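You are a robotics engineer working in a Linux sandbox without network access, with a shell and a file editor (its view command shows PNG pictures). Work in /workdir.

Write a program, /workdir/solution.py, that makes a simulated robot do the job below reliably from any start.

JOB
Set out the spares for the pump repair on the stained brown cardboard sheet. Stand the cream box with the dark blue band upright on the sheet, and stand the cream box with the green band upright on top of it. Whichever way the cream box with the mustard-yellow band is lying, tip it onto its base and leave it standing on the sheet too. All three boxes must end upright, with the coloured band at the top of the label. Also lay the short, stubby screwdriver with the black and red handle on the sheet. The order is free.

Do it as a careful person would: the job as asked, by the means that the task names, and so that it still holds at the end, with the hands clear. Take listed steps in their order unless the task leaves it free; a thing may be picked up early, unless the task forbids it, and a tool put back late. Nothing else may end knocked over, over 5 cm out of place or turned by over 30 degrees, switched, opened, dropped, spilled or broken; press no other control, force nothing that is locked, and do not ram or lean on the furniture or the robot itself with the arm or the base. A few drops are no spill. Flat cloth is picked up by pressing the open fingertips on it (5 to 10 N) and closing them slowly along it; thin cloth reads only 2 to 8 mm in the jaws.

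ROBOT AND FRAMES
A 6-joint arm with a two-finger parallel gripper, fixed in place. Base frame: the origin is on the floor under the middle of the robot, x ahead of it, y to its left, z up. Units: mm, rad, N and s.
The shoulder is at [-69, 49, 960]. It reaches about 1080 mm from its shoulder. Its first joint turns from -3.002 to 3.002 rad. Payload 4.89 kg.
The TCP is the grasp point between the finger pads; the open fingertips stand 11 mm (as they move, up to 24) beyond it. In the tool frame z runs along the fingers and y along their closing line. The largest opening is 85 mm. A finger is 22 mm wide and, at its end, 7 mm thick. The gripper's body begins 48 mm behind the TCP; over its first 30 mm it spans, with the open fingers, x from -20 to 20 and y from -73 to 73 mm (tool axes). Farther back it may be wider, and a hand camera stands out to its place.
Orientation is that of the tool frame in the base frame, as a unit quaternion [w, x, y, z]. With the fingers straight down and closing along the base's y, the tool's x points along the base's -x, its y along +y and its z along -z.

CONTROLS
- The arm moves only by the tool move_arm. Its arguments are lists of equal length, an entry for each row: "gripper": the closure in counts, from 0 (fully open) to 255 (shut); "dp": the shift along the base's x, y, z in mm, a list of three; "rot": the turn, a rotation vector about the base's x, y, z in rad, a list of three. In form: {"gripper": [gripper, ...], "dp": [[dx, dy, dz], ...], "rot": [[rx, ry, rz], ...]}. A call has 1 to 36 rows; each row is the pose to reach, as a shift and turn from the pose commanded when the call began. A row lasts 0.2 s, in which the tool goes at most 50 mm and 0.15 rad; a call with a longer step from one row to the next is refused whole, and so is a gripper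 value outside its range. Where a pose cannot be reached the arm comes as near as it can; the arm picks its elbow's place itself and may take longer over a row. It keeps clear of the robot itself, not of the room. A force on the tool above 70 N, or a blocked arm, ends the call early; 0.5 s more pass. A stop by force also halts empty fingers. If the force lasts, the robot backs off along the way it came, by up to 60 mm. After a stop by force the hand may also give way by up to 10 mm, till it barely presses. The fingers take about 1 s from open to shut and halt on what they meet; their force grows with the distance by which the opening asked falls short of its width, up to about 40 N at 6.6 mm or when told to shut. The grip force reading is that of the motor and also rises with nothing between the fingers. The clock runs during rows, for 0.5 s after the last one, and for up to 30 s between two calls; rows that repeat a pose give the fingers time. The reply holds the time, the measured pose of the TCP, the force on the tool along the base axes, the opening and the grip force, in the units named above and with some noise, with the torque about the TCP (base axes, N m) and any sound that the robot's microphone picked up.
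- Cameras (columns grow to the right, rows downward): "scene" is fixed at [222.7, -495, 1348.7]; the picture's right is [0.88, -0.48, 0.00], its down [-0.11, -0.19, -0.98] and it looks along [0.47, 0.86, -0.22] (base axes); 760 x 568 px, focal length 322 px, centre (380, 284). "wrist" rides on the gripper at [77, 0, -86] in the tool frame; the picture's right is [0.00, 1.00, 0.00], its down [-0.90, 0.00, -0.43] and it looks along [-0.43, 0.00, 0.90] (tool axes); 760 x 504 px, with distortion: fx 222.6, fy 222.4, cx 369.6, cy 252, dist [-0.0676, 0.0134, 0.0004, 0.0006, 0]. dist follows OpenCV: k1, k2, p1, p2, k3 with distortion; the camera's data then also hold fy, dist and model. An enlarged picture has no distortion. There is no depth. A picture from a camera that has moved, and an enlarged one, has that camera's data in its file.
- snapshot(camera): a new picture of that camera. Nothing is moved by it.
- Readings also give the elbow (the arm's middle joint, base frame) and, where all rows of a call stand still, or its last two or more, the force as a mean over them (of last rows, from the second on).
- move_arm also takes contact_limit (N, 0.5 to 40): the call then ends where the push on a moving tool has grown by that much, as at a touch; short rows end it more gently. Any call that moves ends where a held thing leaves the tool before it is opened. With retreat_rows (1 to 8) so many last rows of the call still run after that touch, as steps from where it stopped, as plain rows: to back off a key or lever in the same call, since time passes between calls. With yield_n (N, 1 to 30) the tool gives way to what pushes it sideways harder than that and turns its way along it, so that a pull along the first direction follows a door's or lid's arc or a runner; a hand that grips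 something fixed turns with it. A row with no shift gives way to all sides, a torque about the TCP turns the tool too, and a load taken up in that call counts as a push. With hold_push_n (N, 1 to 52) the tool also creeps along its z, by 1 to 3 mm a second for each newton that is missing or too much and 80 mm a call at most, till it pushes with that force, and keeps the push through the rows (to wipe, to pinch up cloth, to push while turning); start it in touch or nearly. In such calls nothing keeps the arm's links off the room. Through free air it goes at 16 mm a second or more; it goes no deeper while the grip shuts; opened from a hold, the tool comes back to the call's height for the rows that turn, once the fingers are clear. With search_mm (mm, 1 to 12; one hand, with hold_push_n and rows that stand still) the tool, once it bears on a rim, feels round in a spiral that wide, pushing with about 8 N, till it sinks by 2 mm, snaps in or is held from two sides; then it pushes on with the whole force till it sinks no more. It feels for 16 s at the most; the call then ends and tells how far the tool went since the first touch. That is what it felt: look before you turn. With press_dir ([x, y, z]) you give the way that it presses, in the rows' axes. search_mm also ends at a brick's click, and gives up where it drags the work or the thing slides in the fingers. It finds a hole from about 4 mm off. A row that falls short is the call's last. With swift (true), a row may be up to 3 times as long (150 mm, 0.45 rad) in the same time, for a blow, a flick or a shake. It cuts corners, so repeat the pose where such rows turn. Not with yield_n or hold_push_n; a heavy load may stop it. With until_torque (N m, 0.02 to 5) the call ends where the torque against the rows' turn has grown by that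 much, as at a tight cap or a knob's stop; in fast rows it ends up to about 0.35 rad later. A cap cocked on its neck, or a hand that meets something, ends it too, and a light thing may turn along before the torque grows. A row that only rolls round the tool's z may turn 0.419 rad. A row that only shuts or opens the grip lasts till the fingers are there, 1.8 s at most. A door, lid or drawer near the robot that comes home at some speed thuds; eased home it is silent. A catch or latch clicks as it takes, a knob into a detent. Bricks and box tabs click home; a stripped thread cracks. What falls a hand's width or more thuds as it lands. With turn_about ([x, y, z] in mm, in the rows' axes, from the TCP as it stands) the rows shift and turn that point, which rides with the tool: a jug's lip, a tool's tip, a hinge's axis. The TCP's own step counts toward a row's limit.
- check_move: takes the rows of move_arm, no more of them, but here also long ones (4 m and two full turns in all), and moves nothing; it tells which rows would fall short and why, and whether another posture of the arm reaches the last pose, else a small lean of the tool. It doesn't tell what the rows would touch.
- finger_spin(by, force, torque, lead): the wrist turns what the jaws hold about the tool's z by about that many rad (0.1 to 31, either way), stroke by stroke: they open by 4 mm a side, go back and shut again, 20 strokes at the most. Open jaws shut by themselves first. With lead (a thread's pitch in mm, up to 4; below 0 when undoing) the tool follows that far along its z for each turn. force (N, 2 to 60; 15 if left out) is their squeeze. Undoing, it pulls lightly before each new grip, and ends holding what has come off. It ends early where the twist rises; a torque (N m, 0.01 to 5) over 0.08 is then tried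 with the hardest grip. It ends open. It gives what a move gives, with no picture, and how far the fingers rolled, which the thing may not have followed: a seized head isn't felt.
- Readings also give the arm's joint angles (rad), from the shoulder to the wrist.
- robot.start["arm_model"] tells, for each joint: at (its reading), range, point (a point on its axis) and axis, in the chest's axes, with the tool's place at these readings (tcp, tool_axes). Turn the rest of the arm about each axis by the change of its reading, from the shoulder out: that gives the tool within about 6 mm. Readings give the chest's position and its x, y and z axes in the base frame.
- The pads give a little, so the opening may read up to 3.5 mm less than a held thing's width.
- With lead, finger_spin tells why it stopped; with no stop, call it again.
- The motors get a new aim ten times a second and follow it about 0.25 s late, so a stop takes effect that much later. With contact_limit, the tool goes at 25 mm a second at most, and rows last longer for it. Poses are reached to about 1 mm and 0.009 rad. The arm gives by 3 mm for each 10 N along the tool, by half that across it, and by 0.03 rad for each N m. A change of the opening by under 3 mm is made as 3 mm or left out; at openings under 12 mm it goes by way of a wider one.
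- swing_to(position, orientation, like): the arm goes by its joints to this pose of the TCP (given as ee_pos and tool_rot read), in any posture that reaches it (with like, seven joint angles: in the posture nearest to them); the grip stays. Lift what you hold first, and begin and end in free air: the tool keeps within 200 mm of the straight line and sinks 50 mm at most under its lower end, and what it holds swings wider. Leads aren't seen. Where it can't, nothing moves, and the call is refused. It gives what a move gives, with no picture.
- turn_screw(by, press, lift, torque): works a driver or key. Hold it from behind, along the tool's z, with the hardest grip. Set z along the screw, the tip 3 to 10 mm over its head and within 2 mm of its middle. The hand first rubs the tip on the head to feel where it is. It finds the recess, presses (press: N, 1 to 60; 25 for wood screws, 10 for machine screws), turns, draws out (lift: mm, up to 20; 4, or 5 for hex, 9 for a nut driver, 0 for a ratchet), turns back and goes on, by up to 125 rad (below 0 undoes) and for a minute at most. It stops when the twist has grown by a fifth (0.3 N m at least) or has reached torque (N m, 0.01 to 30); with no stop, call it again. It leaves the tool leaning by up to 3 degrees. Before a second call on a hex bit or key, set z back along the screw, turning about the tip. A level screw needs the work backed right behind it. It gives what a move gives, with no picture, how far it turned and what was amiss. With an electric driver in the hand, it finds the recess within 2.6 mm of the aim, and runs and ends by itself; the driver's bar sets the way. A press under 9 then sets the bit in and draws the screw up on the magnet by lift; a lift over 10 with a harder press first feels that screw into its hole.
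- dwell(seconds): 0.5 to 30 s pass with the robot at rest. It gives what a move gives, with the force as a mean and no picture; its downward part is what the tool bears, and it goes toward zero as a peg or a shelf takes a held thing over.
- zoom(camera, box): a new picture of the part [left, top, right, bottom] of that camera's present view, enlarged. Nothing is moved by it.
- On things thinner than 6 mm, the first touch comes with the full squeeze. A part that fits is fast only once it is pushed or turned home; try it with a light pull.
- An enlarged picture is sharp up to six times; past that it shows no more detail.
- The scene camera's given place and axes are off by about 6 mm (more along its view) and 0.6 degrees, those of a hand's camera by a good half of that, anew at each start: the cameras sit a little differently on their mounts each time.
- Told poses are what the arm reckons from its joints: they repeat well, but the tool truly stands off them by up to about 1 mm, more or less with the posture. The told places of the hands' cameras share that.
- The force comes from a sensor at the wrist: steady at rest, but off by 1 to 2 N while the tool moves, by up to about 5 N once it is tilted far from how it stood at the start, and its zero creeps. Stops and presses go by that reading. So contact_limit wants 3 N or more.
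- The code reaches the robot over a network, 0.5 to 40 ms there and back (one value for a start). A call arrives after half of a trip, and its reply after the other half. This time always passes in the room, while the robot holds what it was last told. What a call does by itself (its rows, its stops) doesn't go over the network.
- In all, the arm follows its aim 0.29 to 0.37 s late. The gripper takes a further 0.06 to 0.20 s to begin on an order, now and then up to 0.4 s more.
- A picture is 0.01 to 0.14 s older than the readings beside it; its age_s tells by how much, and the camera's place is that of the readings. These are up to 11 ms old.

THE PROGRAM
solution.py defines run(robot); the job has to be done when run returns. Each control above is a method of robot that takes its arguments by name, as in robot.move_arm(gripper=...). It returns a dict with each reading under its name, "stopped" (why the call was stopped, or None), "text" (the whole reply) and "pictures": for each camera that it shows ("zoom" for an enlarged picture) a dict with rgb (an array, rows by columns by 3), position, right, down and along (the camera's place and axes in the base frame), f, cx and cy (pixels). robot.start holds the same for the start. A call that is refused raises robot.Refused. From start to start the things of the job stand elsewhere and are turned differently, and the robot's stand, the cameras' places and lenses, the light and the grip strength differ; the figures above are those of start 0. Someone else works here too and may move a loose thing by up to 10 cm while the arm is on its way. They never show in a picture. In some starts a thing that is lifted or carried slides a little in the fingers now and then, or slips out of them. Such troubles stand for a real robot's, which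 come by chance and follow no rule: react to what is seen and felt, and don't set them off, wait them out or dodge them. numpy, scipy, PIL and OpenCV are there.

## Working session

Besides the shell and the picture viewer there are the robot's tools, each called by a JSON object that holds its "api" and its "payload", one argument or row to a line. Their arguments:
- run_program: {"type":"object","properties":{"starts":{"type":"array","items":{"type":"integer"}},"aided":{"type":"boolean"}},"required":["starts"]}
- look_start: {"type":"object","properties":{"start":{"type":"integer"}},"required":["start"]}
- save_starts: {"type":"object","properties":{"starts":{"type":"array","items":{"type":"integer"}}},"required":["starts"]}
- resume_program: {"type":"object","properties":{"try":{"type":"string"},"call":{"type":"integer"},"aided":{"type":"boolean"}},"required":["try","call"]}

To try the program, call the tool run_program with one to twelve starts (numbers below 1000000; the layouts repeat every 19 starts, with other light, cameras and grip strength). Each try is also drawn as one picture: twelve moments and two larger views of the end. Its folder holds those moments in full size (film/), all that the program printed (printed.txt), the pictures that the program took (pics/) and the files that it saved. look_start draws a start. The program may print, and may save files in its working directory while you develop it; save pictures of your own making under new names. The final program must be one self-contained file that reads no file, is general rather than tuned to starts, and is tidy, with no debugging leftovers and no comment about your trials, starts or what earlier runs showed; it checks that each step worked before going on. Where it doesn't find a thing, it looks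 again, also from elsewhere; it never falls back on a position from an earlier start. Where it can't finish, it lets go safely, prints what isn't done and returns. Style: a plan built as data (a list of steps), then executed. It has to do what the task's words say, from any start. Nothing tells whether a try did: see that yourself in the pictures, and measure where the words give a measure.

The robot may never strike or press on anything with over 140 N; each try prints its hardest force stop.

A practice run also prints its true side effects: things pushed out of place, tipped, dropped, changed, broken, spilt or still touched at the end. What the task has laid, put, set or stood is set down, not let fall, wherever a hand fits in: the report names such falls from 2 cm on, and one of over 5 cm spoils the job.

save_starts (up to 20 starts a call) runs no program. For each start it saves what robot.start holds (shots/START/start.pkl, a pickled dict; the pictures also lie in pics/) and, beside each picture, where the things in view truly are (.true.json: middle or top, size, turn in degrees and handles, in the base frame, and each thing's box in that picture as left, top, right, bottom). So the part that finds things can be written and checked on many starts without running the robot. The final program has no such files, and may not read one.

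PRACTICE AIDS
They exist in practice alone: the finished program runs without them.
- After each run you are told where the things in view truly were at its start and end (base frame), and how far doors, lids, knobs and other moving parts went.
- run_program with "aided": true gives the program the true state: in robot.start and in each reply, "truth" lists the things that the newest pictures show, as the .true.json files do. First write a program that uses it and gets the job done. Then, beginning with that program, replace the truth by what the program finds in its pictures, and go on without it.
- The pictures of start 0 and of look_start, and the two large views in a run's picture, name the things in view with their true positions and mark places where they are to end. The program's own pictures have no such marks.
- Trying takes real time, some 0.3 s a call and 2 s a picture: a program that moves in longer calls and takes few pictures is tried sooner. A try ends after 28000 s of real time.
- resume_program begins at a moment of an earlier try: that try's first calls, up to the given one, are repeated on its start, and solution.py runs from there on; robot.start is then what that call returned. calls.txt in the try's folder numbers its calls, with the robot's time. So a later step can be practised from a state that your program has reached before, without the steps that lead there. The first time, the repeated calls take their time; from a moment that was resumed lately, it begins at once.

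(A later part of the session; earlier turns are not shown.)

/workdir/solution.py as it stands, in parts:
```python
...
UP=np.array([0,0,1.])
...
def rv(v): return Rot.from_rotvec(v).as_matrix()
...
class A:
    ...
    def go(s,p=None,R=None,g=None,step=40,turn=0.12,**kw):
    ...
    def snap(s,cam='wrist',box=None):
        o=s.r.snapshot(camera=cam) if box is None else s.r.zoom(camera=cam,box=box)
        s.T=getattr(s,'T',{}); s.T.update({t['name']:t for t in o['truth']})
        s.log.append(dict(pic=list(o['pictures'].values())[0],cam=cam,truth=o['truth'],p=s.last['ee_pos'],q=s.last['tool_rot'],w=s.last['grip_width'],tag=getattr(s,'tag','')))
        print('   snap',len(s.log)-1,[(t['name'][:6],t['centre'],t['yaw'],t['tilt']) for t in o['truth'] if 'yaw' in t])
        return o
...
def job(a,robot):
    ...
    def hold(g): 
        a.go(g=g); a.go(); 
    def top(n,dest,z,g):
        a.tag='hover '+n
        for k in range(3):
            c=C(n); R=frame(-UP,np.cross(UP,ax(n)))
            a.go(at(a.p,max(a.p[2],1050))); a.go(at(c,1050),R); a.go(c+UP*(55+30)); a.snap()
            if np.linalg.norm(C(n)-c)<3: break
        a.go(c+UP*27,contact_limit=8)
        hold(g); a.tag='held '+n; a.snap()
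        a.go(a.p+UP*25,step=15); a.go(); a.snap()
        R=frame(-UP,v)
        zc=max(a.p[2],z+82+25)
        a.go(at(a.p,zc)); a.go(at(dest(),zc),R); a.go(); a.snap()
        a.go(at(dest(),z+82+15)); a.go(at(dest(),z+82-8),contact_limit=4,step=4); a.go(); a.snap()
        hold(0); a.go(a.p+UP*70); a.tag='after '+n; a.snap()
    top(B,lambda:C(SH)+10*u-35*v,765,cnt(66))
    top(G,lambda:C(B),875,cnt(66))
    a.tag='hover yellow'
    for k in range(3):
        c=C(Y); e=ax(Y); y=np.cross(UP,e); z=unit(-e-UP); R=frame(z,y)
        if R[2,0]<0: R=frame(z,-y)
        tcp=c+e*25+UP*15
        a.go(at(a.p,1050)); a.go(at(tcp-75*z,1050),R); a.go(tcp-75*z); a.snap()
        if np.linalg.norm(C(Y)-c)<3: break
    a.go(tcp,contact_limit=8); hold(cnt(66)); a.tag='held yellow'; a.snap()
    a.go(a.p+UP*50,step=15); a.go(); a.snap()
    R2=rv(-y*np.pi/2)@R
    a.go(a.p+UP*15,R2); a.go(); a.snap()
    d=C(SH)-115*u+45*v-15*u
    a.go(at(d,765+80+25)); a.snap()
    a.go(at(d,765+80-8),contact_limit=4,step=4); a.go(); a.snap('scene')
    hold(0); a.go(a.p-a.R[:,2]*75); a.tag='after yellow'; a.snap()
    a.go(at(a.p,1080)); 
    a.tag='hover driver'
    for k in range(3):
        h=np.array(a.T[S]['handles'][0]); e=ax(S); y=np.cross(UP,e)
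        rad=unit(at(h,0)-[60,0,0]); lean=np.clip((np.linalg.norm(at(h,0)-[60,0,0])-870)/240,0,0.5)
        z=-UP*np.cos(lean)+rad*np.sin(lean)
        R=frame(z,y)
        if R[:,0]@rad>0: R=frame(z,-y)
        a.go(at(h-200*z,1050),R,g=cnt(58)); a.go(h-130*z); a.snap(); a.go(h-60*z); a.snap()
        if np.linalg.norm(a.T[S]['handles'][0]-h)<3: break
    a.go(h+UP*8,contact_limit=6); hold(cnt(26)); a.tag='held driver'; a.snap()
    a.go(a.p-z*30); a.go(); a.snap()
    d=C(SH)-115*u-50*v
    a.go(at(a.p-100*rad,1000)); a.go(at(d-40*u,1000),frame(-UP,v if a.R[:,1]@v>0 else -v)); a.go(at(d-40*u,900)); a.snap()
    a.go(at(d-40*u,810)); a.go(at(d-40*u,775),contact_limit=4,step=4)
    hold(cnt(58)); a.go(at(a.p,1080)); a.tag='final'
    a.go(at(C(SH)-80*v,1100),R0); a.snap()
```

```bash
cd /workdir; sed -e "s/; the commanded pose now.*got / /" -e "s/'hardest press[^]]*//" -e 's/ q \[[^]]*\]//' runs/004_start0/printed.txt | cut -c1-260 | sed -n 7,90p
```

```text
go [ 738.  375. 1080.] | 12.2 [737.7, 374.6, 1080.5] F [0.5, 0.0, 0.3] [0.27, 0.08, 0.37] M [0.01, 0.07, 0.0] w 85.3 0.0 None []
go [ 414.  717. 1050.] | 15.2 [413.5, 716.8, 1049.7] F [0.4, 0.1, -0.1]  M [-0.02, 0.05, 0.0] w 85.3 0.1 None []
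go [ 414.  717. 1010.] | 16.1 [413.3, 717.0, 1010.3] F [0.1, -0.2, 0.2]  M [0.02, 0.01, 0.01] w 85.3 0.1 None []
   snap 3 [('gasket', [414.0, 717.0, 925.0], -45.0, 0), ('oily c', [681.0, 318.0, 764.0], -45.0, 1), ('fuel f', [403.0, 728.0, 815.0], -45.0, 0), ('pump d', [485.0, 646.0, 805.0], -47.0, 90), ('stubby', [766.0, 681.0, 776.0], 100.0, 0), ('parts ', [343.0, 1022
go [414. 717. 952.] | 19.1 [414.3, 716.9, 952.5] F [0.3, 0.1, 0.4]  M [-0.01, 0.03, 0.0] w 85.3 0.2 None []
go [414. 717. 952.] | 20.4 [414.1, 716.9, 952.8] F [0.4, 0.0, 1.0] [0.19, 0.0, 0.98] M [-0.08, 0.05, -0.01] w 68.3 13.7 None []
go [414. 717. 952.] | 21.3 [414.1, 716.9, 952.7] F [0.2, 0.0, 0.9] [0.11, -0.11, 1.19] M [0.0, 0.06, 0.0] w 68.3 13.7 None []
   snap 4 [('gasket', [414.0, 717.0, 925.0], -45.0, 0), ('oily c', [681.0, 318.0, 764.0], -45.0, 1), ('fuel f', [403.0, 728.0, 815.0], -45.0, 0), ('pump d', [485.0, 646.0, 805.0], -47.0, 90), ('stubby', [766.0, 681.0, 776.0], 100.0, 0), ('parts ', [343.0, 1022
go [414. 717. 977.] | 22.4 [413.9, 716.6, 976.9] F [0.6, 0.0, -0.9]  M [-0.01, 0.08, -0.01] w 68.3 13.8 None []
go [414. 717. 977.] | 23.3 [413.9, 716.7, 976.9] F [0.2, 0.1, -0.8] [0.31, -0.09, -0.91] M [-0.02, 0.03, 0.0] w 68.3 13.2 None []
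   snap 5 [('gasket', [414.0, 717.0, 949.0], -45.0, 0), ('oily c', [681.0, 318.0, 764.0], -45.0, 1), ('fuel f', [403.0, 728.0, 815.0], -45.0, 0), ('pump d', [485.0, 646.0, 805.0], -47.0, 90), ('stubby', [766.0, 681.0, 776.0], 100.0, 0), ('parts ', [343.0, 1022
go [414. 717. 977.] | 24.2 [413.9, 716.7, 977.0] F [0.3, -0.2, -0.9] [0.3, -0.04, -0.95] M [0.02, 0.03, -0.01] w 68.3 13.9 None []
go [663. 286. 977.] | 27.5 [663.7, 285.5, 977.2] F [0.2, -0.1, -0.5]  M [0.0, 0.04, 0.0] w 68.3 13.2 None []
go [663. 286. 977.] | 28.4 [663.4, 285.8, 977.1] F [0.0, 0.0, -0.1] [0.18, 0.07, -0.44] M [0.0, 0.03, 0.0] w 68.3 13.7 None []
   snap 6 [('gasket', [663.0, 286.0, 949.0], -45.0, 0), ('oily c', [681.0, 318.0, 764.0], -45.0, 1), ('fuel f', [403.0, 728.0, 815.0], -45.0, 0), ('pump d', [485.0, 646.0, 805.0], -47.0, 90), ('stubby', [766.0, 681.0, 776.0], 100.0, 0), ('steel ', [968.0, 381.
go [663. 286. 862.] | 29.6 [663.0, 286.6, 862.0] F [0.2, 0.0, -0.4]  M [0.02, 0.04, 0.0] w 68.3 13.6 None []
go [663. 286. 839.] | 31.3 [663.6, 286.5, 849.0] F [0.6, -0.2, 0.2]  M [0.04, 0.05, 0.04] w 68.3 14.5 stopped in row 6: the force on the tool changed by as much as was asked ["stopped in row 6: the force on the tool changed by as much as was asked; the command
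go [664. 286. 849.] | 32.2 [663.5, 286.5, 849.1] F [0.3, -0.1, -0.5] [0.57, -0.12, 0.01] M [0.01, 0.05, 0.02] w 68.3 13.7 None []
   snap 7 [('gasket', [664.0, 287.0, 821.0], -45.0, 0), ('oily c', [681.0, 317.0, 764.0], -45.0, 1), ('fuel f', [403.0, 728.0, 815.0], -45.0, 0), ('pump d', [485.0, 646.0, 805.0], -47.0, 90), ('stubby', [766.0, 681.0, 776.0], 100.0, 0), ('steel ', [968.0, 381.
go [664. 286. 849.] | 33.5 [663.0, 285.7, 849.1] F [0.5, -0.3, 0.3] [0.45, -0.23, 0.21] M [0.04, 0.07, 0.01] w 85.3 0.0 None []
go [664. 286. 849.] | 34.4 [663.0, 285.7, 849.1] F [0.3, -0.4, 0.1] [0.49, -0.18, 0.29] M [0.05, 0.04, 0.02] w 85.3 0.0 None []
go [664. 286. 919.] | 35.5 [663.2, 286.2, 919.1] F [0.1, -0.2, -0.2]  M [0.03, 0.02, -0.02] w 85.3 0.1 None []
   snap 8 [('gasket', [663.0, 286.0, 821.0], -45.0, 1), ('oily c', [681.0, 317.0, 764.0], -45.0, 1), ('fuel f', [403.0, 728.0, 815.0], -45.0, 0), ('pump d', [485.0, 646.0, 805.0], -47.0, 90), ('stubby', [766.0, 681.0, 776.0], 100.0, 0), ('steel ', [968.0, 381.
go [ 664.  286. 1050.] | 37.0 [663.2, 286.2, 1051.1] F [0.3, 0.0, 0.1]  M [0.01, 0.05, -0.01] w 85.3 0.1 None []
go [ 403.  728. 1050.] | 40.2 [402.7, 727.3, 1050.2] F [0.6, 0.2, 0.1]  M [-0.02, 0.09, -0.01] w 85.3 0.1 None []
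go [403. 728. 900.] | 41.7 [402.6, 727.1, 900.8] F [0.4, 0.1, 0.1]  M [-0.01, 0.06, 0.01] w 85.3 0.1 None []
   snap 9 [('gasket', [663.0, 286.0, 821.0], -45.0, 1), ('oily c', [681.0, 317.0, 764.0], -45.0, 1), ('fuel f', [403.0, 728.0, 815.0], -45.0, 0), ('pump d', [485.0, 646.0, 805.0], -47.0, 90), ('stubby', [766.0, 681.0, 776.0], 100.0, 0), ('parts ', [343.0, 1022
go [403. 728. 842.] | 44.8 [402.8, 727.1, 842.8] F [0.5, 0.4, -0.3]  M [-0.06, 0.08, 0.02] w 85.3 0.1 None []
go [403. 728. 842.] | 46.0 [402.3, 727.4, 843.2] F [-0.7, -1.3, 3.5] [0.76, -0.53, 1.18] M [-0.05, -0.05, -0.03] w 68.7 14.1 None []
go [403. 728. 842.] | 46.9 [402.3, 727.3, 843.2] F [-0.1, -0.3, 1.9] [-0.24, -0.57, 2.75] M [0.09, -0.15, 0.02] w 68.7 13.8 None []
   snap 10 [('gasket', [663.0, 286.0, 821.0], -45.0, 1), ('oily c', [681.0, 317.0, 764.0], -45.0, 1), ('fuel f', [402.0, 728.0, 815.0], -45.0, 0), ('pump d', [485.0, 646.0, 805.0], -47.0, 90), ('stubby', [766.0, 681.0, 776.0], 100.0, 0), ('parts ', [343.0, 102
go [403. 728. 867.] | 48.0 [402.5, 727.8, 867.1] F [0.5, 0.1, -1.8]  M [-0.02, 0.07, 0.0] w 68.3 13.5 None []
go [403. 728. 867.] | 48.9 [402.5, 727.7, 866.9] F [0.2, 0.3, -1.5] [0.26, 0.05, -1.71] M [-0.04, 0.02, 0.01] w 68.3 13.0 None []
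   snap 11 [('gasket', [663.0, 286.0, 821.0], -45.0, 1), ('oily c', [681.0, 317.0, 764.0], -45.0, 1), ('fuel f', [402.0, 728.0, 839.0], -45.0, 0), ('pump d', [485.0, 646.0, 805.0], -47.0, 90), ('stubby', [766.0, 681.0, 776.0], 100.0, 0), ('parts ', [343.0, 102
go [403. 728. 982.] | 50.2 [402.6, 727.6, 982.7] F [0.2, -0.4, -1.6]  M [0.05, 0.03, -0.01] w 68.3 13.0 None []
go [663. 286. 982.] | 53.5 [662.7, 285.1, 982.3] F [0.4, 0.5, -1.5]  M [-0.07, 0.06, 0.01] w 68.3 13.0 None []
go [663. 286. 982.] | 54.4 [662.7, 285.3, 982.3] F [0.3, 0.6, -1.6] [0.15, 0.38, -1.55] M [-0.08, 0.05, 0.0] w 68.3 12.9 None []
   snap 12 [('gasket', [663.0, 286.0, 821.0], -45.0, 1), ('oily c', [681.0, 317.0, 764.0], -45.0, 1), ('fuel f', [662.0, 286.0, 951.0], -45.0, 0), ('pump d', [485.0, 646.0, 805.0], -47.0, 90), ('stubby', [766.0, 681.0, 776.0], 100.0, 0), ('steel ', [968.0, 381
go [663. 286. 972.] | 55.2 [662.9, 285.2, 972.6] F [0.2, 0.1, -1.2]  M [-0.02, 0.02, 0.0] w 68.3 13.0 None []
go [663. 286. 949.] | 56.8 [663.1, 285.4, 962.1] F [0.0, 0.1, -1.1]  M [0.01, -0.01, 0.0] w 68.3 13.6 stopped in row 5: the force on the tool changed by as much as was asked ["stopped in row 5: the force on the tool changed by as much as was asked; the command
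go [663. 285. 962.] | 57.7 [663.1, 285.4, 962.5] F [0.1, -0.3, -1.3] [0.08, -0.12, -1.19] M [0.04, 0.03, -0.01] w 68.3 13.7 None []
   snap 13 [('gasket', [663.0, 286.0, 821.0], -45.0, 1), ('oily c', [681.0, 318.0, 764.0], -45.0, 1), ('fuel f', [663.0, 286.0, 931.0], -45.0, 1), ('pump d', [485.0, 646.0, 805.0], -47.0, 90), ('stubby', [766.0, 681.0, 776.0], 100.0, 0), ('steel ', [968.0, 381
go [663. 285. 962.] | 59.2 [663.1, 285.4, 962.6] F [0.0, 0.2, 0.0] [0.11, -0.09, -0.38] M [-0.04, 0.0, 0.0] w 85.3 0.0 None []
go [663. 285. 962.] | 60.1 [663.1, 285.4, 962.6] F [0.1, -0.1, -0.2] [0.14, -0.04, -0.13] M [0.0, 0.02, -0.01] w 85.3 0.0 None []
go [ 663.  285. 1032.] | 61.2 [662.3, 285.8, 1032.4] F [0.1, 0.1, -0.1]  M [-0.02, 0.02, 0.0] w 85.3 0.0 None []
   snap 14 [('gasket', [663.0, 286.0, 821.0], -45.0, 1), ('oily c', [681.0, 318.0, 764.0], -45.0, 1), ('fuel f', [663.0, 286.0, 931.0], -45.0, 1), ('pump d', [485.0, 646.0, 805.0], -47.0, 90), ('stubby', [766.0, 681.0, 776.0], 100.0, 0), ('steel ', [968.0, 381
go [ 663.  285. 1050.] | 62.1 [662.2, 285.9, 1050.7] F [0.1, 0.1, -0.2]  M [0.0, 0.02, -0.02] w 85.3 0.0 None []
go [ 538.  589. 1050.] | 64.5 [538.1, 589.2, 1050.3] F [-0.8, 1.5, -1.6]  M [-0.04, 0.01, 0.03] w 85.3 0.0 None []
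go [538. 589. 873.] | 66.2 [538.2, 589.3, 873.4] F [-0.8, 1.9, -1.3]  M [-0.11, 0.01, 0.07] w 85.3 0.1 None []
   snap 15 [('gasket', [663.0, 286.0, 821.0], -45.0, 1), ('oily c', [681.0, 318.0, 764.0], -45.0, 1), ('fuel f', [663.0, 286.0, 931.0], -45.0, 1), ('pump d', [485.0, 646.0, 805.0], -47.0, 90), ('stubby', [766.0, 681.0, 776.0], 100.0, 0), ('green ', [788.0, 811
go [502. 628. 820.] | 69.9 [515.1, 619.3, 859.4] F [-1.0, 1.7, -1.9]  M [-0.06, 0.02, 0.03] w 85.3 0.1 stopped in row 2: the arm was blocked (forearm on something outside); the commanded pose is now the measured one ['the forearm leant on something, up to 83 N
go [515. 619. 859.] | 71.2 [515.6, 619.4, 860.0] F [-0.5, 1.8, -1.3] [-0.76, 1.57, -1.21] M [-0.09, 0.03, 0.03] w 68.7 12.6 None []
go [515. 619. 859.] | 72.1 [515.6, 619.4, 860.0] F [-0.8, 1.8, -1.1] [-0.5, 1.62, -1.16] M [-0.09, 0.0, 0.0] w 68.7 12.2 None []
   snap 16 [('gasket', [663.0, 288.0, 820.0], -46.0, 1), ('oily c', [681.0, 318.0, 764.0], -45.0, 1), ('fuel f', [661.0, 290.0, 930.0], -46.0, 1), ('pump d', [487.0, 649.0, 805.0], 49.0, 90), ('stubby', [766.0, 681.0, 776.0], 100.0, 0), ('green ', [788.0, 811.
go [515. 619. 909.] | 73.6 [515.0, 619.2, 909.0] F [-1.3, 1.7, -2.0]  M [-0.12, -0.05, -0.02] w 68.3 11.6 None []
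go [515. 619. 909.] | 74.5 [515.1, 619.2, 909.0] F [-1.5, 1.4, -2.6] [-1.34, 1.71, -2.34] M [-0.06, -0.03, -0.05] w 68.3 11.8 None []
   snap 17 [('gasket', [663.0, 288.0, 820.0], -46.0, 1), ('oily c', [681.0, 318.0, 764.0], -45.0, 1), ('fuel f', [661.0, 290.0, 930.0], -46.0, 1), ('pump d', [487.0, 649.0, 854.0], -50.0, 90), ('stubby', [766.0, 681.0, 776.0], 100.0, 0), ('green ', [788.0, 811
go [515. 619. 924.] | 77.8 [515.1, 619.7, 923.8] F [1.5, -2.6, 0.7]  M [0.33, 0.24, 0.08] w 65.6 0.0 stopped in row 14: the held thing left the tool; the commanded pose is now the measured one []
go [515. 620. 924.] | 78.7 [515.0, 619.8, 924.0] F [1.9, -2.5, 0.9] [1.71, -2.41, 0.97] M [0.34, 0.29, 0.05] w 65.6 0.1 None []
   snap 18 [('gasket', [663.0, 288.0, 820.0], -46.0, 1), ('oily c', [681.0, 318.0, 764.0], -45.0, 1), ('fuel f', [661.0, 290.0, 930.0], -46.0, 1), ('pump d', [554.0, 568.0, 805.0], 130.0, 90), ('stubby', [766.0, 681.0, 776.0], 100.0, 0), ('green ', [788.0, 811
go [621. 442. 870.] | 80.6 [620.7, 441.9, 870.1] F [1.7, -2.7, 0.3]  M [0.3, 0.24, 0.08] w 65.6 0.0 None []
   snap 19 [('gasket', [663.0, 288.0, 820.0], -46.0, 1), ('oily c', [681.0, 318.0, 764.0], -45.0, 1), ('fuel f', [661.0, 290.0, 930.0], -46.0, 1), ('pump d', [554.0, 568.0, 805.0], 130.0, 90), ('stubby', [766.0, 681.0, 776.0], 100.0, 0), ('steel ', [968.0, 381
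go [621. 442. 837.] | 83.1 [621.1, 441.6, 842.6] F [0.9, -2.9, 2.2]  M [0.48, 0.35, 0.16] w 65.6 0.0 stopped in row 9: the force on the tool changed by as much as was asked []
go [621. 442. 843.] | 84.0 [621.1, 441.7, 842.9] F [1.3, -2.9, 2.0] [1.15, -2.92, 2.1] M [0.45, 0.37, 0.13] w 65.6 0.1 None []
   snap 20 [('gasket', [663.0, 288.0, 820.0], -46.0, 1), ('oily c', [681.0, 318.0, 764.0], -45.0, 1), ('fuel f', [661.0, 290.0, 930.0], -46.0, 1), ('pump d', [554.0, 568.0, 805.0], 164.0, 90), ('stubby', [766.0, 681.0, 776.0], 100.0, 0), ('steel ', [968.0, 381
go [621. 442. 843.] | 85.3 [621.0, 441.7, 843.0] F [1.7, -2.8, 0.7] [1.24, -2.66, 1.53] M [0.36, 0.27, 0.08] w 85.3 0.0 None []
go [621. 442. 843.] | 86.2 [621.0, 441.7, 843.1] F [1.5, -2.3, 0.9] [1.3, -2.67, 1.23] M [0.32, 0.25, 0.07] w 85.3 0.1 None []
go [587. 477. 899.] | 87.2 [587.5, 476.5, 899.5] F [1.7, -2.5, 1.1]  M [0.36, 0.28, 0.07] w 85.3 0.1 None []
   snap 21 [('gasket', [663.0, 288.0, 820.0], -46.0, 1), ('oily c', [681.0, 318.0, 764.0], -45.0, 1), ('fuel f', [661.0, 290.0, 930.0], -46.0, 1), ('pump d', [554.0, 568.0, 805.0], 116.0, 90), ('stubby', [766.0, 681.0, 776.0], 100.0, 0), ('green ', [788.0, 811
go [ 587.  477. 1080.] | 89.0 [587.1, 477.2, 1080.3] F [2.0, -2.6, 0.2]  M [0.3, 0.24, 0.05] w 85.3 0.0 None []
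go [ 713.  602. 1050.] | 93.8 [711.8, 601.9, 1050.2] F [0.9, -0.3, -0.9]  M [0.05, 0.1, 0.05] w 58.5 0.0 None []
go [733. 621. 896.] | 95.3 [732.7, 621.1, 896.0] F [1.0, 0.1, 0.1]  M [-0.02, 0.16, 0.02] w 58.5 0.0 None []
   snap 22 [('gasket', [663.0, 288.0, 820.0], -46.0, 1), ('oily c', [681.0, 318.0, 764.0], -45.0, 1), ('fuel f', [661.0, 290.0, 930.0], -46.0, 1), ('pump d', [554.0, 568.0, 805.0], 116.0, 90), ('stubby', [766.0, 681.0, 776.0], 100.0, 0), ('green ', [788.0, 811
go [753. 639. 831.] | 96.4 [752.3, 639.5, 830.7] F [0.9, -0.1, -0.5]  M [0.01, 0.12, 0.04] w 58.5 0.0 None []
   snap 23 [('gasket', [663.0, 288.0, 820.0], -46.0, 1), ('oily c', [681.0, 318.0, 764.0], -45.0, 1), ('fuel f', [661.0, 290.0, 930.0], -46.0, 1), ('pump d', [554.0, 568.0, 805.0], 116.0, 90), ('stubby', [766.0, 681.0, 776.0], 100.0, 0), ('green ', [788.0, 811
go [770. 655. 784.] | 99.2 [767.4, 652.8, 790.9] F [1.2, 0.6, 0.3]  M [-0.01, 0.15, 0.03] w 58.5 0.0 stopped in row 2: the force on the tool changed by as much as was asked ['the forearm leant on something, up to 4 N', ]
go [767. 653. 791.] | 100.7 [767.3, 652.6, 790.9] F [0.5, 0.0, -0.2] [0.69, 0.31, -0.21] M [-0.03, 0.16, 0.03] w 36.7 36.6 None []
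go [767. 653. 791.] | 101.6 [767.4, 652.6, 790.9] F [0.9, 0.5, -0.7] [0.61, 0.13, -0.56] M [-0.09, 0.18, 0.02] w 36.7 36.7 None []
   snap 24 [('gasket', [665.0, 286.0, 821.0], -47.0, 0), ('oily c', [681.0, 317.0, 764.0], -45.0, 1), ('fuel f', [671.0, 278.0, 930.0], -52.0, 0), ('pump d', [554.0, 568.0, 805.0], 116.0, 90), ('stubby', [767.0, 681.0, 777.0], 102.0, 1), ('green ', [788.0, 811
go [759. 645. 819.] | 102.5 [759.0, 644.9, 818.1] F [1.0, 0.2, -1.4]  M [-0.02, 0.13, 0.01] w 36.7 37.0 None []
go [759. 645. 819.] | 103.4 [758.9, 645.3, 817.8] F [1.2, 0.3, -1.4] [1.16, 0.25, -1.61] M [-0.03, 0.15, 0.02] w 36.7 36.8 None []
   snap 25 [('gasket', [665.0, 287.0, 820.0], -48.0, 1), ('oily c', [681.0, 317.0, 764.0], -45.0, 1), ('fuel f', [670.0, 280.0, 930.0], -53.0, 1), ('pump d', [554.0, 568.0, 805.0], 116.0, 90), ('stubby', [758.0, 674.0, 804.0], 102.0, 1), ('green ', [788.0, 811
go [ 685.  577. 1000.] | 105.3 [685.5, 576.8, 999.7] F [1.3, 0.4, -0.8]  M [-0.07, 0.2, 0.01] w 36.7 36.3 None []
go [ 536.  391. 1000.] | 107.4 [536.4, 391.4, 999.4] F [0.5, 0.3, -1.0]  M [-0.05, 0.07, -0.01] w 36.7 36.7 None []
```

View /workdir/runs/004_start0/film.png

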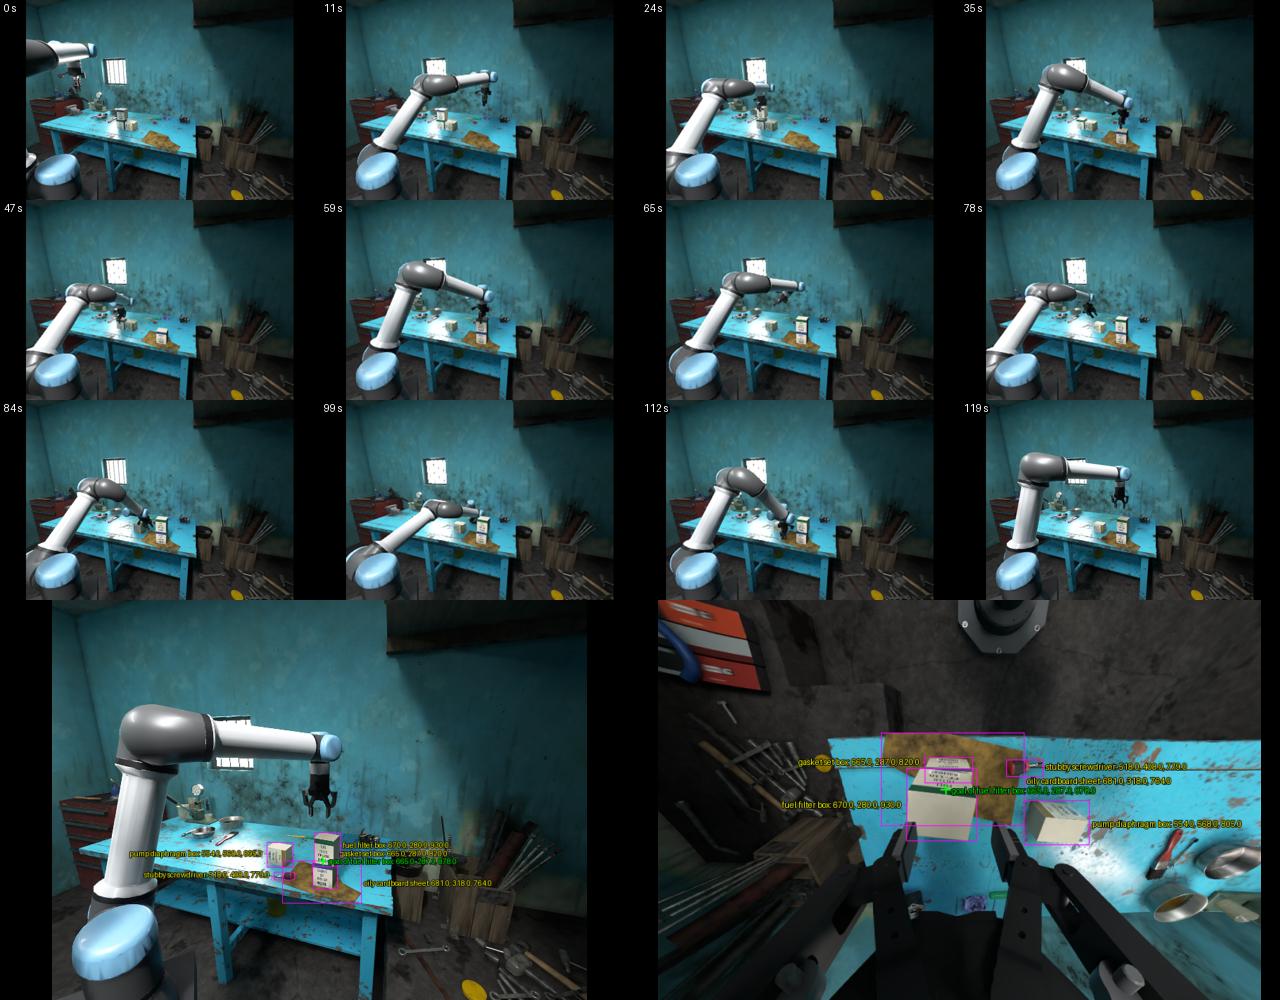

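```bash
cd /workdir; python3 - <<'EOF'
s=open('solution.py').read()
s=s.replace("    top(G,lambda:C(B),875,cnt(66))\n","")
s=s.replace("top(B,lambda:C(SH)+10*u-35*v,765,cnt(66))","W=[64,62,60,0][int(robot.start['ee_pos'][0]*10)%4]; print('ASKED',W)\n    top(B,lambda:C(SH)+25*u-35*v,765,cnt(W))")
s=s.replace("c=C(Y); e=ax(Y);","c=C(Y); e=rv(-UP*0.035)@u;")
s=s.replace("hold(cnt(66)); a.tag='held yellow'","hold(cnt(W)); a.tag='held yellow'")
s=s.replace("d=C(SH)-115*u+45*v-15*u","d=C(SH)-105*u+55*v")
s=s.replace("hold(cnt(58)); a.go(at(a.p,1080)); a.tag='final'","hold(cnt(58)); a.go(at(a.p,1080),g=0); top(G,lambda:C(B),875,cnt(W)); a.go(at(a.p,1100)); a.tag='final'")
s=s.replace("d=C(SH)-115*u-50*v","d=C(SH)-60*u-45*v")
s=s.replace("a.go(h+UP*8,contact_limit=6)","a.go(h+UP*6,contact_limit=6)")
s=s.replace("a.go(at(a.p,zc)); a.go(at(dest(),zc),R)","zc=max(zc,985); a.go(at(a.p,zc)); a.go(at(dest(),zc),R)")
s=s.replace("a.go(at(d,765+80+25)); a.snap()","a.go(at(d,765+80+35)); a.snap()")
s=s.replace("(t['name'][:6],t['centre'],t['yaw'],t['tilt']) for t in o['truth'] if 'yaw' in t]","(t['name'][:6],t['centre'],t['yaw'],t['tilt']) for t in o['truth'] if 'yaw' in t and t['name'][:6] in ('gasket','oily c','fuel f','pump d','stubby')]")
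open('solution.py','w').write(s)
EOF
```

```text
(no output)
```

{"api": "run_program", "payload": {
  "starts": [1,2,3,4,5,6,7,8,9,10,11,12],
  "aided": true
}}

```text
start 1: the program ran to its end; ended at 122 s after 100 calls; force stops 0; side effects: none; picture: runs/005_start1/film.png
truly, at the start (base frame, mm): gasket set box middle [273.0, 576.0, 925.0], turned -45.0 degrees; oily cardboard sheet middle [539.0, 176.0, 764.0], turned -45.0 degrees; fuel filter box middle [261.0, 587.0, 815.0], turned -45.0 degrees; pump diaphragm box middle [344.0, 505.0, 805.0], turned -47.0 degrees; stubby screwdriver middle [734.0, 442.0, 776.0], turned 26.0 degrees
truly, at the end (base frame, mm): gasket set box middle [532.0, 133.0, 821.0], turned -45.0 degrees; oily cardboard sheet middle [540.0, 176.0, 764.0], turned -45.0 degrees; fuel filter box middle [533.0, 133.0, 931.0], turned -45.0 degrees; pump diaphragm box middle [517.0, 276.0, 820.0], turned -47.0 degrees; stubby screwdriver middle [653.0, 178.0, 774.0], turned -80.0 degrees
truly, parts that move: oily pump rocker arm turns from 0 (shut) to 13 (open) degrees: -0 at the start, -0 to -0 on the way, -0 at the end; oily pump priming lever turns from 0 (shut) to 16 (open) degrees: -0 at the start, -0 to -0 on the way, -0 at the end
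0, 133.0, 955.0], -45.0, 0), ('pump d', [517.0, 276.0, 820.0], -47.0, 1), ('stubby', [653.0, 178.0, 774.0], -80.0, 78)]
go [532. 133. 972.] | 111.3 [532.0, 132.9, 971.8] F [-0.1, 0.0, -0.9]  M [-0.04, -0.02, 0.03] w 66.5 16.8 q [-0.003, 0.044, 0.0, 1.979, 2.023, 1.567, 0.782] None []
go [532. 133. 949.] | 112.9 [531.9, 133.1, 960.2] F [-0.7, 0.0, -1.0]  M [0.01, -0.08, -0.01] w 66.5 17.2 q [0.0, 0.056, 0.0, 1.998, 2.058, 1.576, 0.787] stopped in row 5: the force on the tool changed by as much as was asked; the commanded pose now lies on the row's line, as far along as the tool got ["stopped in row 5: the force on the tool changed by as much as was asked; the commanded pose now lies on the row's line, as far along as the tool got"]
go [532. 133. 960.] | 113.8 [532.0, 132.9, 960.7] F [0.2, 0.0, 0.1] [-0.03, -0.07, -0.09] M [-0.14, -0.08, 0.01] w 66.5 17.6 q [-0.002, 0.058, 0.0, 1.995, 2.053, 1.573, 0.784] None []
   snap 25 [('gasket', [532.0, 133.0, 821.0], -45.0, 1), ('oily c', [540.0, 176.0, 764.0], -45.0, 1), ('fuel f', [533.0, 132.0, 932.0], -45.0, 0), ('pump d', [517.0, 276.0, 820.0], -47.0, 1), ('stubby', [653.0, 178.0, 774.0], -80.0, 78)]
go [532. 133. 960.] | 115.0 [532.0, 132.9, 960.7] F [-0.2, 0.0, 0.1] [-0.03, 0.1, 0.1] M [0.0, -0.01, 0.01] w 84.7 0.0 q [-0.002, 0.058, 0.0, 1.995, 2.053, 1.573, 0.784] None []
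go [532. 133. 960.] | 115.9 [532.0, 133.0, 960.7] F [0.0, 0.4, 0.3] [-0.08, 0.16, 0.1] M [-0.07, 0.01, -0.01] w 84.7 0.0 q [-0.002, 0.058, 0.0, 1.995, 2.053, 1.573, 0.784] None []
go [ 532.  133. 1030.] | 117.0 [531.9, 132.8, 1030.6] F [-0.2, -0.1, -0.2]  M [0.01, -0.03, -0.01] w 84.7 0.0 q [-0.002, -0.01, 0.0, 1.871, 1.864, 1.573, 0.784] None []
   snap 26 [('gasket', [532.0, 133.0, 821.0], -45.0, 1), ('oily c', [540.0, 176.0, 764.0], -45.0, 1), ('fuel f', [533.0, 133.0, 931.0], -45.0, 1), ('pump d', [517.0, 276.0, 820.0], -47.0, 1), ('stubby', [653.0, 178.0, 774.0], -80.0, 78)]
go [ 532.  133. 1100.] | 118.1 [531.7, 132.9, 1100.0] F [-0.6, 0.6, -0.6]  M [-0.09, -0.08, 0.0] w 84.7 0.0 q [-0.002, -0.044, 0.0, 1.724, 1.682, 1.573, 0.784] None []
go [ 483.  119. 1100.] | 121.5 [483.2, 119.1, 1100.2] F [0.1, 0.1, -0.1]  M [0.0, 0.01, 0.01] w 84.7 0.1 q [-0.033, -0.169, 0.0, 1.834, 1.665, 1.574, -0.817] None []
   snap 27 [('gasket', [532.0, 133.0, 821.0], -45.0, 1), ('oily c', [540.0, 176.0, 764.0], -45.0, 1), ('fuel f', [533.0, 133.0, 931.0], -45.0, 1), ('pump d', [517.0, 276.0, 820.0], -47.0, 1), ('stubby', [653.0, 178.0, 774.0], -80.0, 78)]

start 2: the program ran to its end; ended at 126 s after 100 calls; force stops 0; side effects: none; picture: runs/005_start2/film.png
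truly, at the start (base frame, mm): gasket set box middle [414.0, 576.0, 925.0], turned -45.0 degrees; oily cardboard sheet middle [681.0, 176.0, 764.0], turned -45.0 degrees; fuel filter box middle [403.0, 587.0, 815.0], turned -45.0 degrees; pump diaphragm box middle [485.0, 505.0, 805.0], turned -47.0 degrees; stubby screwdriver middle [609.0, 445.0, 776.0], turned 68.0 degrees
truly, at the end (base frame, mm): gasket set box middle [674.0, 133.0, 821.0], turned -45.0 degrees; oily cardboard sheet middle [681.0, 176.0, 764.0], turned -45.0 degrees; fuel filter box middle [674.0, 133.0, 931.0], turned -45.0 degrees; pump diaphragm box middle [659.0, 275.0, 820.0], turned -47.0 degrees; stubby screwdriver middle [560.0, 230.0, 781.0], turned 137.0 degrees
truly, parts that move: oily pump rocker arm turns from 0 (shut) to 13 (open) degrees: -0 at the start, -0 to -0 on the way, -0 at the end; oily pump priming lever turns from 0 (shut) to 16 (open) degrees: -0 at the start, -0 to -0 on the way, -0 at the end
, 133.0, 956.0], -45.0, 0), ('pump d', [659.0, 275.0, 820.0], -47.0, 1), ('stubby', [560.0, 230.0, 781.0], 137.0, 1)]
go [674. 133. 972.] | 115.8 [673.8, 133.4, 972.2] F [-0.1, -0.2, -1.5]  M [0.01, -0.03, 0.01] w 67.6 22.5 q [-0.002, 0.358, 0.0, 1.59, 1.95, 1.569, 0.782] None []
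go [674. 133. 949.] | 117.3 [674.2, 133.0, 961.2] F [-0.5, -0.1, -0.6]  M [0.03, -0.07, 0.02] w 67.6 22.5 q [-0.002, 0.368, 0.0, 1.606, 1.976, 1.569, 0.782] stopped in row 5: the force on the tool changed by as much as was asked; the commanded pose now lies on the row's line, as far along as the tool got ["stopped in row 5: the force on the tool changed by as much as was asked; the commanded pose now lies on the row's line, as far along as the tool got"]
go [674. 133. 961.] | 118.1 [674.2, 133.0, 961.3] F [-0.5, -0.3, -0.9] [-0.7, -0.3, -0.81] M [0.04, -0.07, 0.02] w 67.6 22.3 q [-0.002, 0.368, 0.0, 1.606, 1.976, 1.569, 0.782] None []
   snap 25 [('gasket', [674.0, 133.0, 821.0], -45.0, 1), ('oily c', [681.0, 176.0, 764.0], -45.0, 1), ('fuel f', [674.0, 133.0, 932.0], -45.0, 0), ('pump d', [659.0, 275.0, 820.0], -47.0, 1), ('stubby', [560.0, 230.0, 781.0], 137.0, 1)]
go [674. 133. 961.] | 119.3 [674.2, 133.0, 961.4] F [-0.5, -0.2, 1.1] [-0.56, -0.3, 0.32] M [0.04, -0.06, 0.02] w 85.2 0.1 q [-0.002, 0.368, 0.0, 1.606, 1.976, 1.569, 0.782] None []
go [674. 133. 961.] | 120.1 [674.2, 133.0, 961.3] F [-0.5, -0.2, 0.7] [-0.51, -0.33, 0.79] M [0.04, -0.05, 0.02] w 85.2 0.0 q [-0.002, 0.368, 0.0, 1.606, 1.976, 1.569, 0.782] None []
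go [ 674.  133. 1031.] | 121.1 [674.0, 133.4, 1031.3] F [-0.3, -0.3, 0.3]  M [0.03, -0.04, -0.02] w 85.2 0.1 q [-0.002, 0.316, 0.0, 1.491, 1.808, 1.569, 0.782] None []
   snap 26 [('gasket', [674.0, 133.0, 821.0], -45.0, 1), ('oily c', [681.0, 176.0, 764.0], -45.0, 1), ('fuel f', [674.0, 133.0, 931.0], -45.0, 1), ('pump d', [659.0, 275.0, 820.0], -47.0, 1), ('stubby', [560.0, 230.0, 781.0], 137.0, 1)]
go [ 674.  133. 1100.] | 122.1 [673.9, 133.6, 1099.5] F [-0.2, 0.0, 0.2]  M [0.0, -0.02, 0.0] w 85.2 0.1 q [-0.002, 0.291, 0.0, 1.346, 1.639, 1.569, 0.782] None []
go [ 624.  119. 1100.] | 125.5 [624.5, 119.8, 1099.1] F [-0.1, 0.5, 1.0]  M [-0.06, -0.01, 0.01] w 85.2 0.0 q [-0.028, 0.166, 0.0, 1.503, 1.672, 1.564, -0.819] None []
   snap 27 [('gasket', [674.0, 133.0, 821.0], -45.0, 1), ('oily c', [681.0, 176.0, 764.0], -45.0, 1), ('fuel f', [674.0, 133.0, 931.0], -45.0, 1), ('pump d', [659.0, 275.0, 820.0], -47.0, 1), ('stubby', [560.0, 230.0, 781.0], 137.0, 1)]

start 3: the program ran to its end; ended at 131 s after 110 calls; force stops 0; side effects: none; picture: runs/005_start3/film.png
truly, at the start (base frame, mm): gasket set box middle [414.0, 646.0, 925.0], turned -45.0 degrees; oily cardboard sheet middle [681.0, 247.0, 764.0], turned -45.0 degrees; fuel filter box middle [403.0, 658.0, 815.0], turned -45.0 degrees; pump diaphragm box middle [485.0, 576.0, 805.0], turned -47.0 degrees; stubby screwdriver middle [664.0, 678.0, 776.0], turned 40.0 degrees
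truly, at the end (base frame, mm): gasket set box middle [672.0, 207.0, 821.0], turned -45.0 degrees; oily cardboard sheet middle [679.0, 249.0, 764.0], turned -45.0 degrees; fuel filter box middle [405.0, 652.0, 815.0], turned -45.0 degrees; pump diaphragm box middle [660.0, 344.0, 820.0], turned -48.0 degrees; stubby screwdriver middle [566.0, 303.0, 781.0], turned 131.0 degrees
truly, parts that move: oily pump rocker arm turns from 0 (shut) to 13 (open) degrees: -0 at the start, -0 to -0 on the way, -0 at the end; oily pump priming lever turns from 0 (shut) to 16 (open) degrees: -0 at the start, -0 to -0 on the way, -0 at the end
 -45.0, 1), ('fuel f', [405.0, 652.0, 815.0], -45.0, 0), ('pump d', [660.0, 344.0, 820.0], -48.0, 1), ('stubby', [566.0, 303.0, 781.0], 131.0, 22)]
go [672. 207. 972.] | 118.1 [444.1, 587.3, 985.0] F [0.0, 0.1, -0.6]  M [-0.02, -0.01, -0.01] w 62.4 0.1 q [0.803, 0.52, 0.0, 1.312, 1.831, 1.58, -3.061] None ['out of reach, approached as far as the arm can: row 1 (row 1: joint 6 at its end (1 is at the shoulder); short by 29.0 mm and 0.017 rad)']
go [672. 207. 949.] | 119.8 [450.5, 575.2, 983.7] F [0.1, 0.6, 0.2]  M [-0.1, 0.02, -0.01] w 62.4 0.1 q [0.789, 0.506, 0.0, 1.337, 1.841, 1.592, -3.061] None ['out of reach, approached as far as the arm can: row 5 (row 5: joint 6 at its end (1 is at the shoulder); short by 6.0 mm and 0.017 rad)']
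go [450. 575. 984.] | 120.7 [450.5, 575.2, 983.8] F [0.1, 0.9, 0.2] [0.0, 0.79, 0.15] M [-0.13, 0.01, -0.02] w 62.4 0.0 q [0.789, 0.506, 0.0, 1.337, 1.841, 1.592, -3.061] None []
   snap 29 [('gasket', [672.0, 207.0, 821.0], -45.0, 1), ('oily c', [679.0, 249.0, 764.0], -45.0, 1), ('fuel f', [405.0, 652.0, 815.0], -45.0, 0), ('pump d', [660.0, 344.0, 820.0], -48.0, 1), ('stubby', [566.0, 303.0, 781.0], 131.0, 22)]
go [450. 575. 984.] | 122.0 [450.5, 575.2, 983.8] F [0.0, 0.8, 0.2] [0.01, 0.79, 0.18] M [-0.12, -0.01, -0.02] w 85.2 0.0 q [0.789, 0.506, 0.0, 1.337, 1.841, 1.592, -3.061] None []
go [450. 575. 984.] | 122.9 [450.5, 575.2, 983.8] F [0.0, 0.7, 0.4] [0.08, 0.74, 0.18] M [-0.11, 0.0, -0.02] w 85.2 0.1 q [0.789, 0.506, 0.0, 1.337, 1.841, 1.592, -3.061] None []
go [ 450.  575. 1054.] | 124.0 [450.3, 575.5, 1053.3] F [-0.3, -0.6, -0.4]  M [0.07, -0.04, -0.02] w 85.2 0.0 q [0.789, 0.475, 0.0, 1.206, 1.679, 1.592, -3.061] None []
   snap 30 [('gasket', [672.0, 207.0, 821.0], -45.0, 1), ('oily c', [679.0, 249.0, 764.0], -45.0, 1), ('fuel f', [405.0, 652.0, 815.0], -45.0, 0), ('pump d', [660.0, 344.0, 820.0], -48.0, 1), ('stubby', [566.0, 303.0, 781.0], 131.0, 22)]
go [ 450.  575. 1100.] | 125.1 [450.7, 575.6, 1099.4] F [0.6, -0.6, -0.7]  M [0.06, 0.07, -0.03] w 85.2 0.0 q [0.789, 0.468, 0.0, 1.096, 1.564, 1.592, -3.061] None []
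go [ 622.  192. 1100.] | 131.0 [622.6, 192.5, 1099.8] F [0.0, 0.6, -0.3]  M [-0.09, 0.01, 0.0] w 85.2 0.1 q [0.103, 0.211, 0.0, 1.447, 1.658, 1.573, -0.679] None []
   snap 31 [('gasket', [672.0, 207.0, 821.0], -45.0, 1), ('oily c', [679.0, 249.0, 764.0], -45.0, 1), ('fuel f', [405.0, 652.0, 815.0], -45.0, 0), ('pump d', [660.0, 344.0, 820.0], -48.0, 1), ('stubby', [566.0, 303.0, 781.0], 131.0, 22)]

start 4: the program ran to its end; ended at 123 s after 100 calls; force stops 0; side effects: none; picture: runs/005_start4/film.png
truly, at the start (base frame, mm): gasket set box middle [414.0, 576.0, 925.0], turned -45.0 degrees; oily cardboard sheet middle [681.0, 176.0, 764.0], turned -45.0 degrees; fuel filter box middle [403.0, 587.0, 815.0], turned -45.0 degrees; pump diaphragm box middle [485.0, 505.0, 805.0], turned -47.0 degrees; stubby screwdriver middle [671.0, 630.0, 776.0], turned -89.0 degrees
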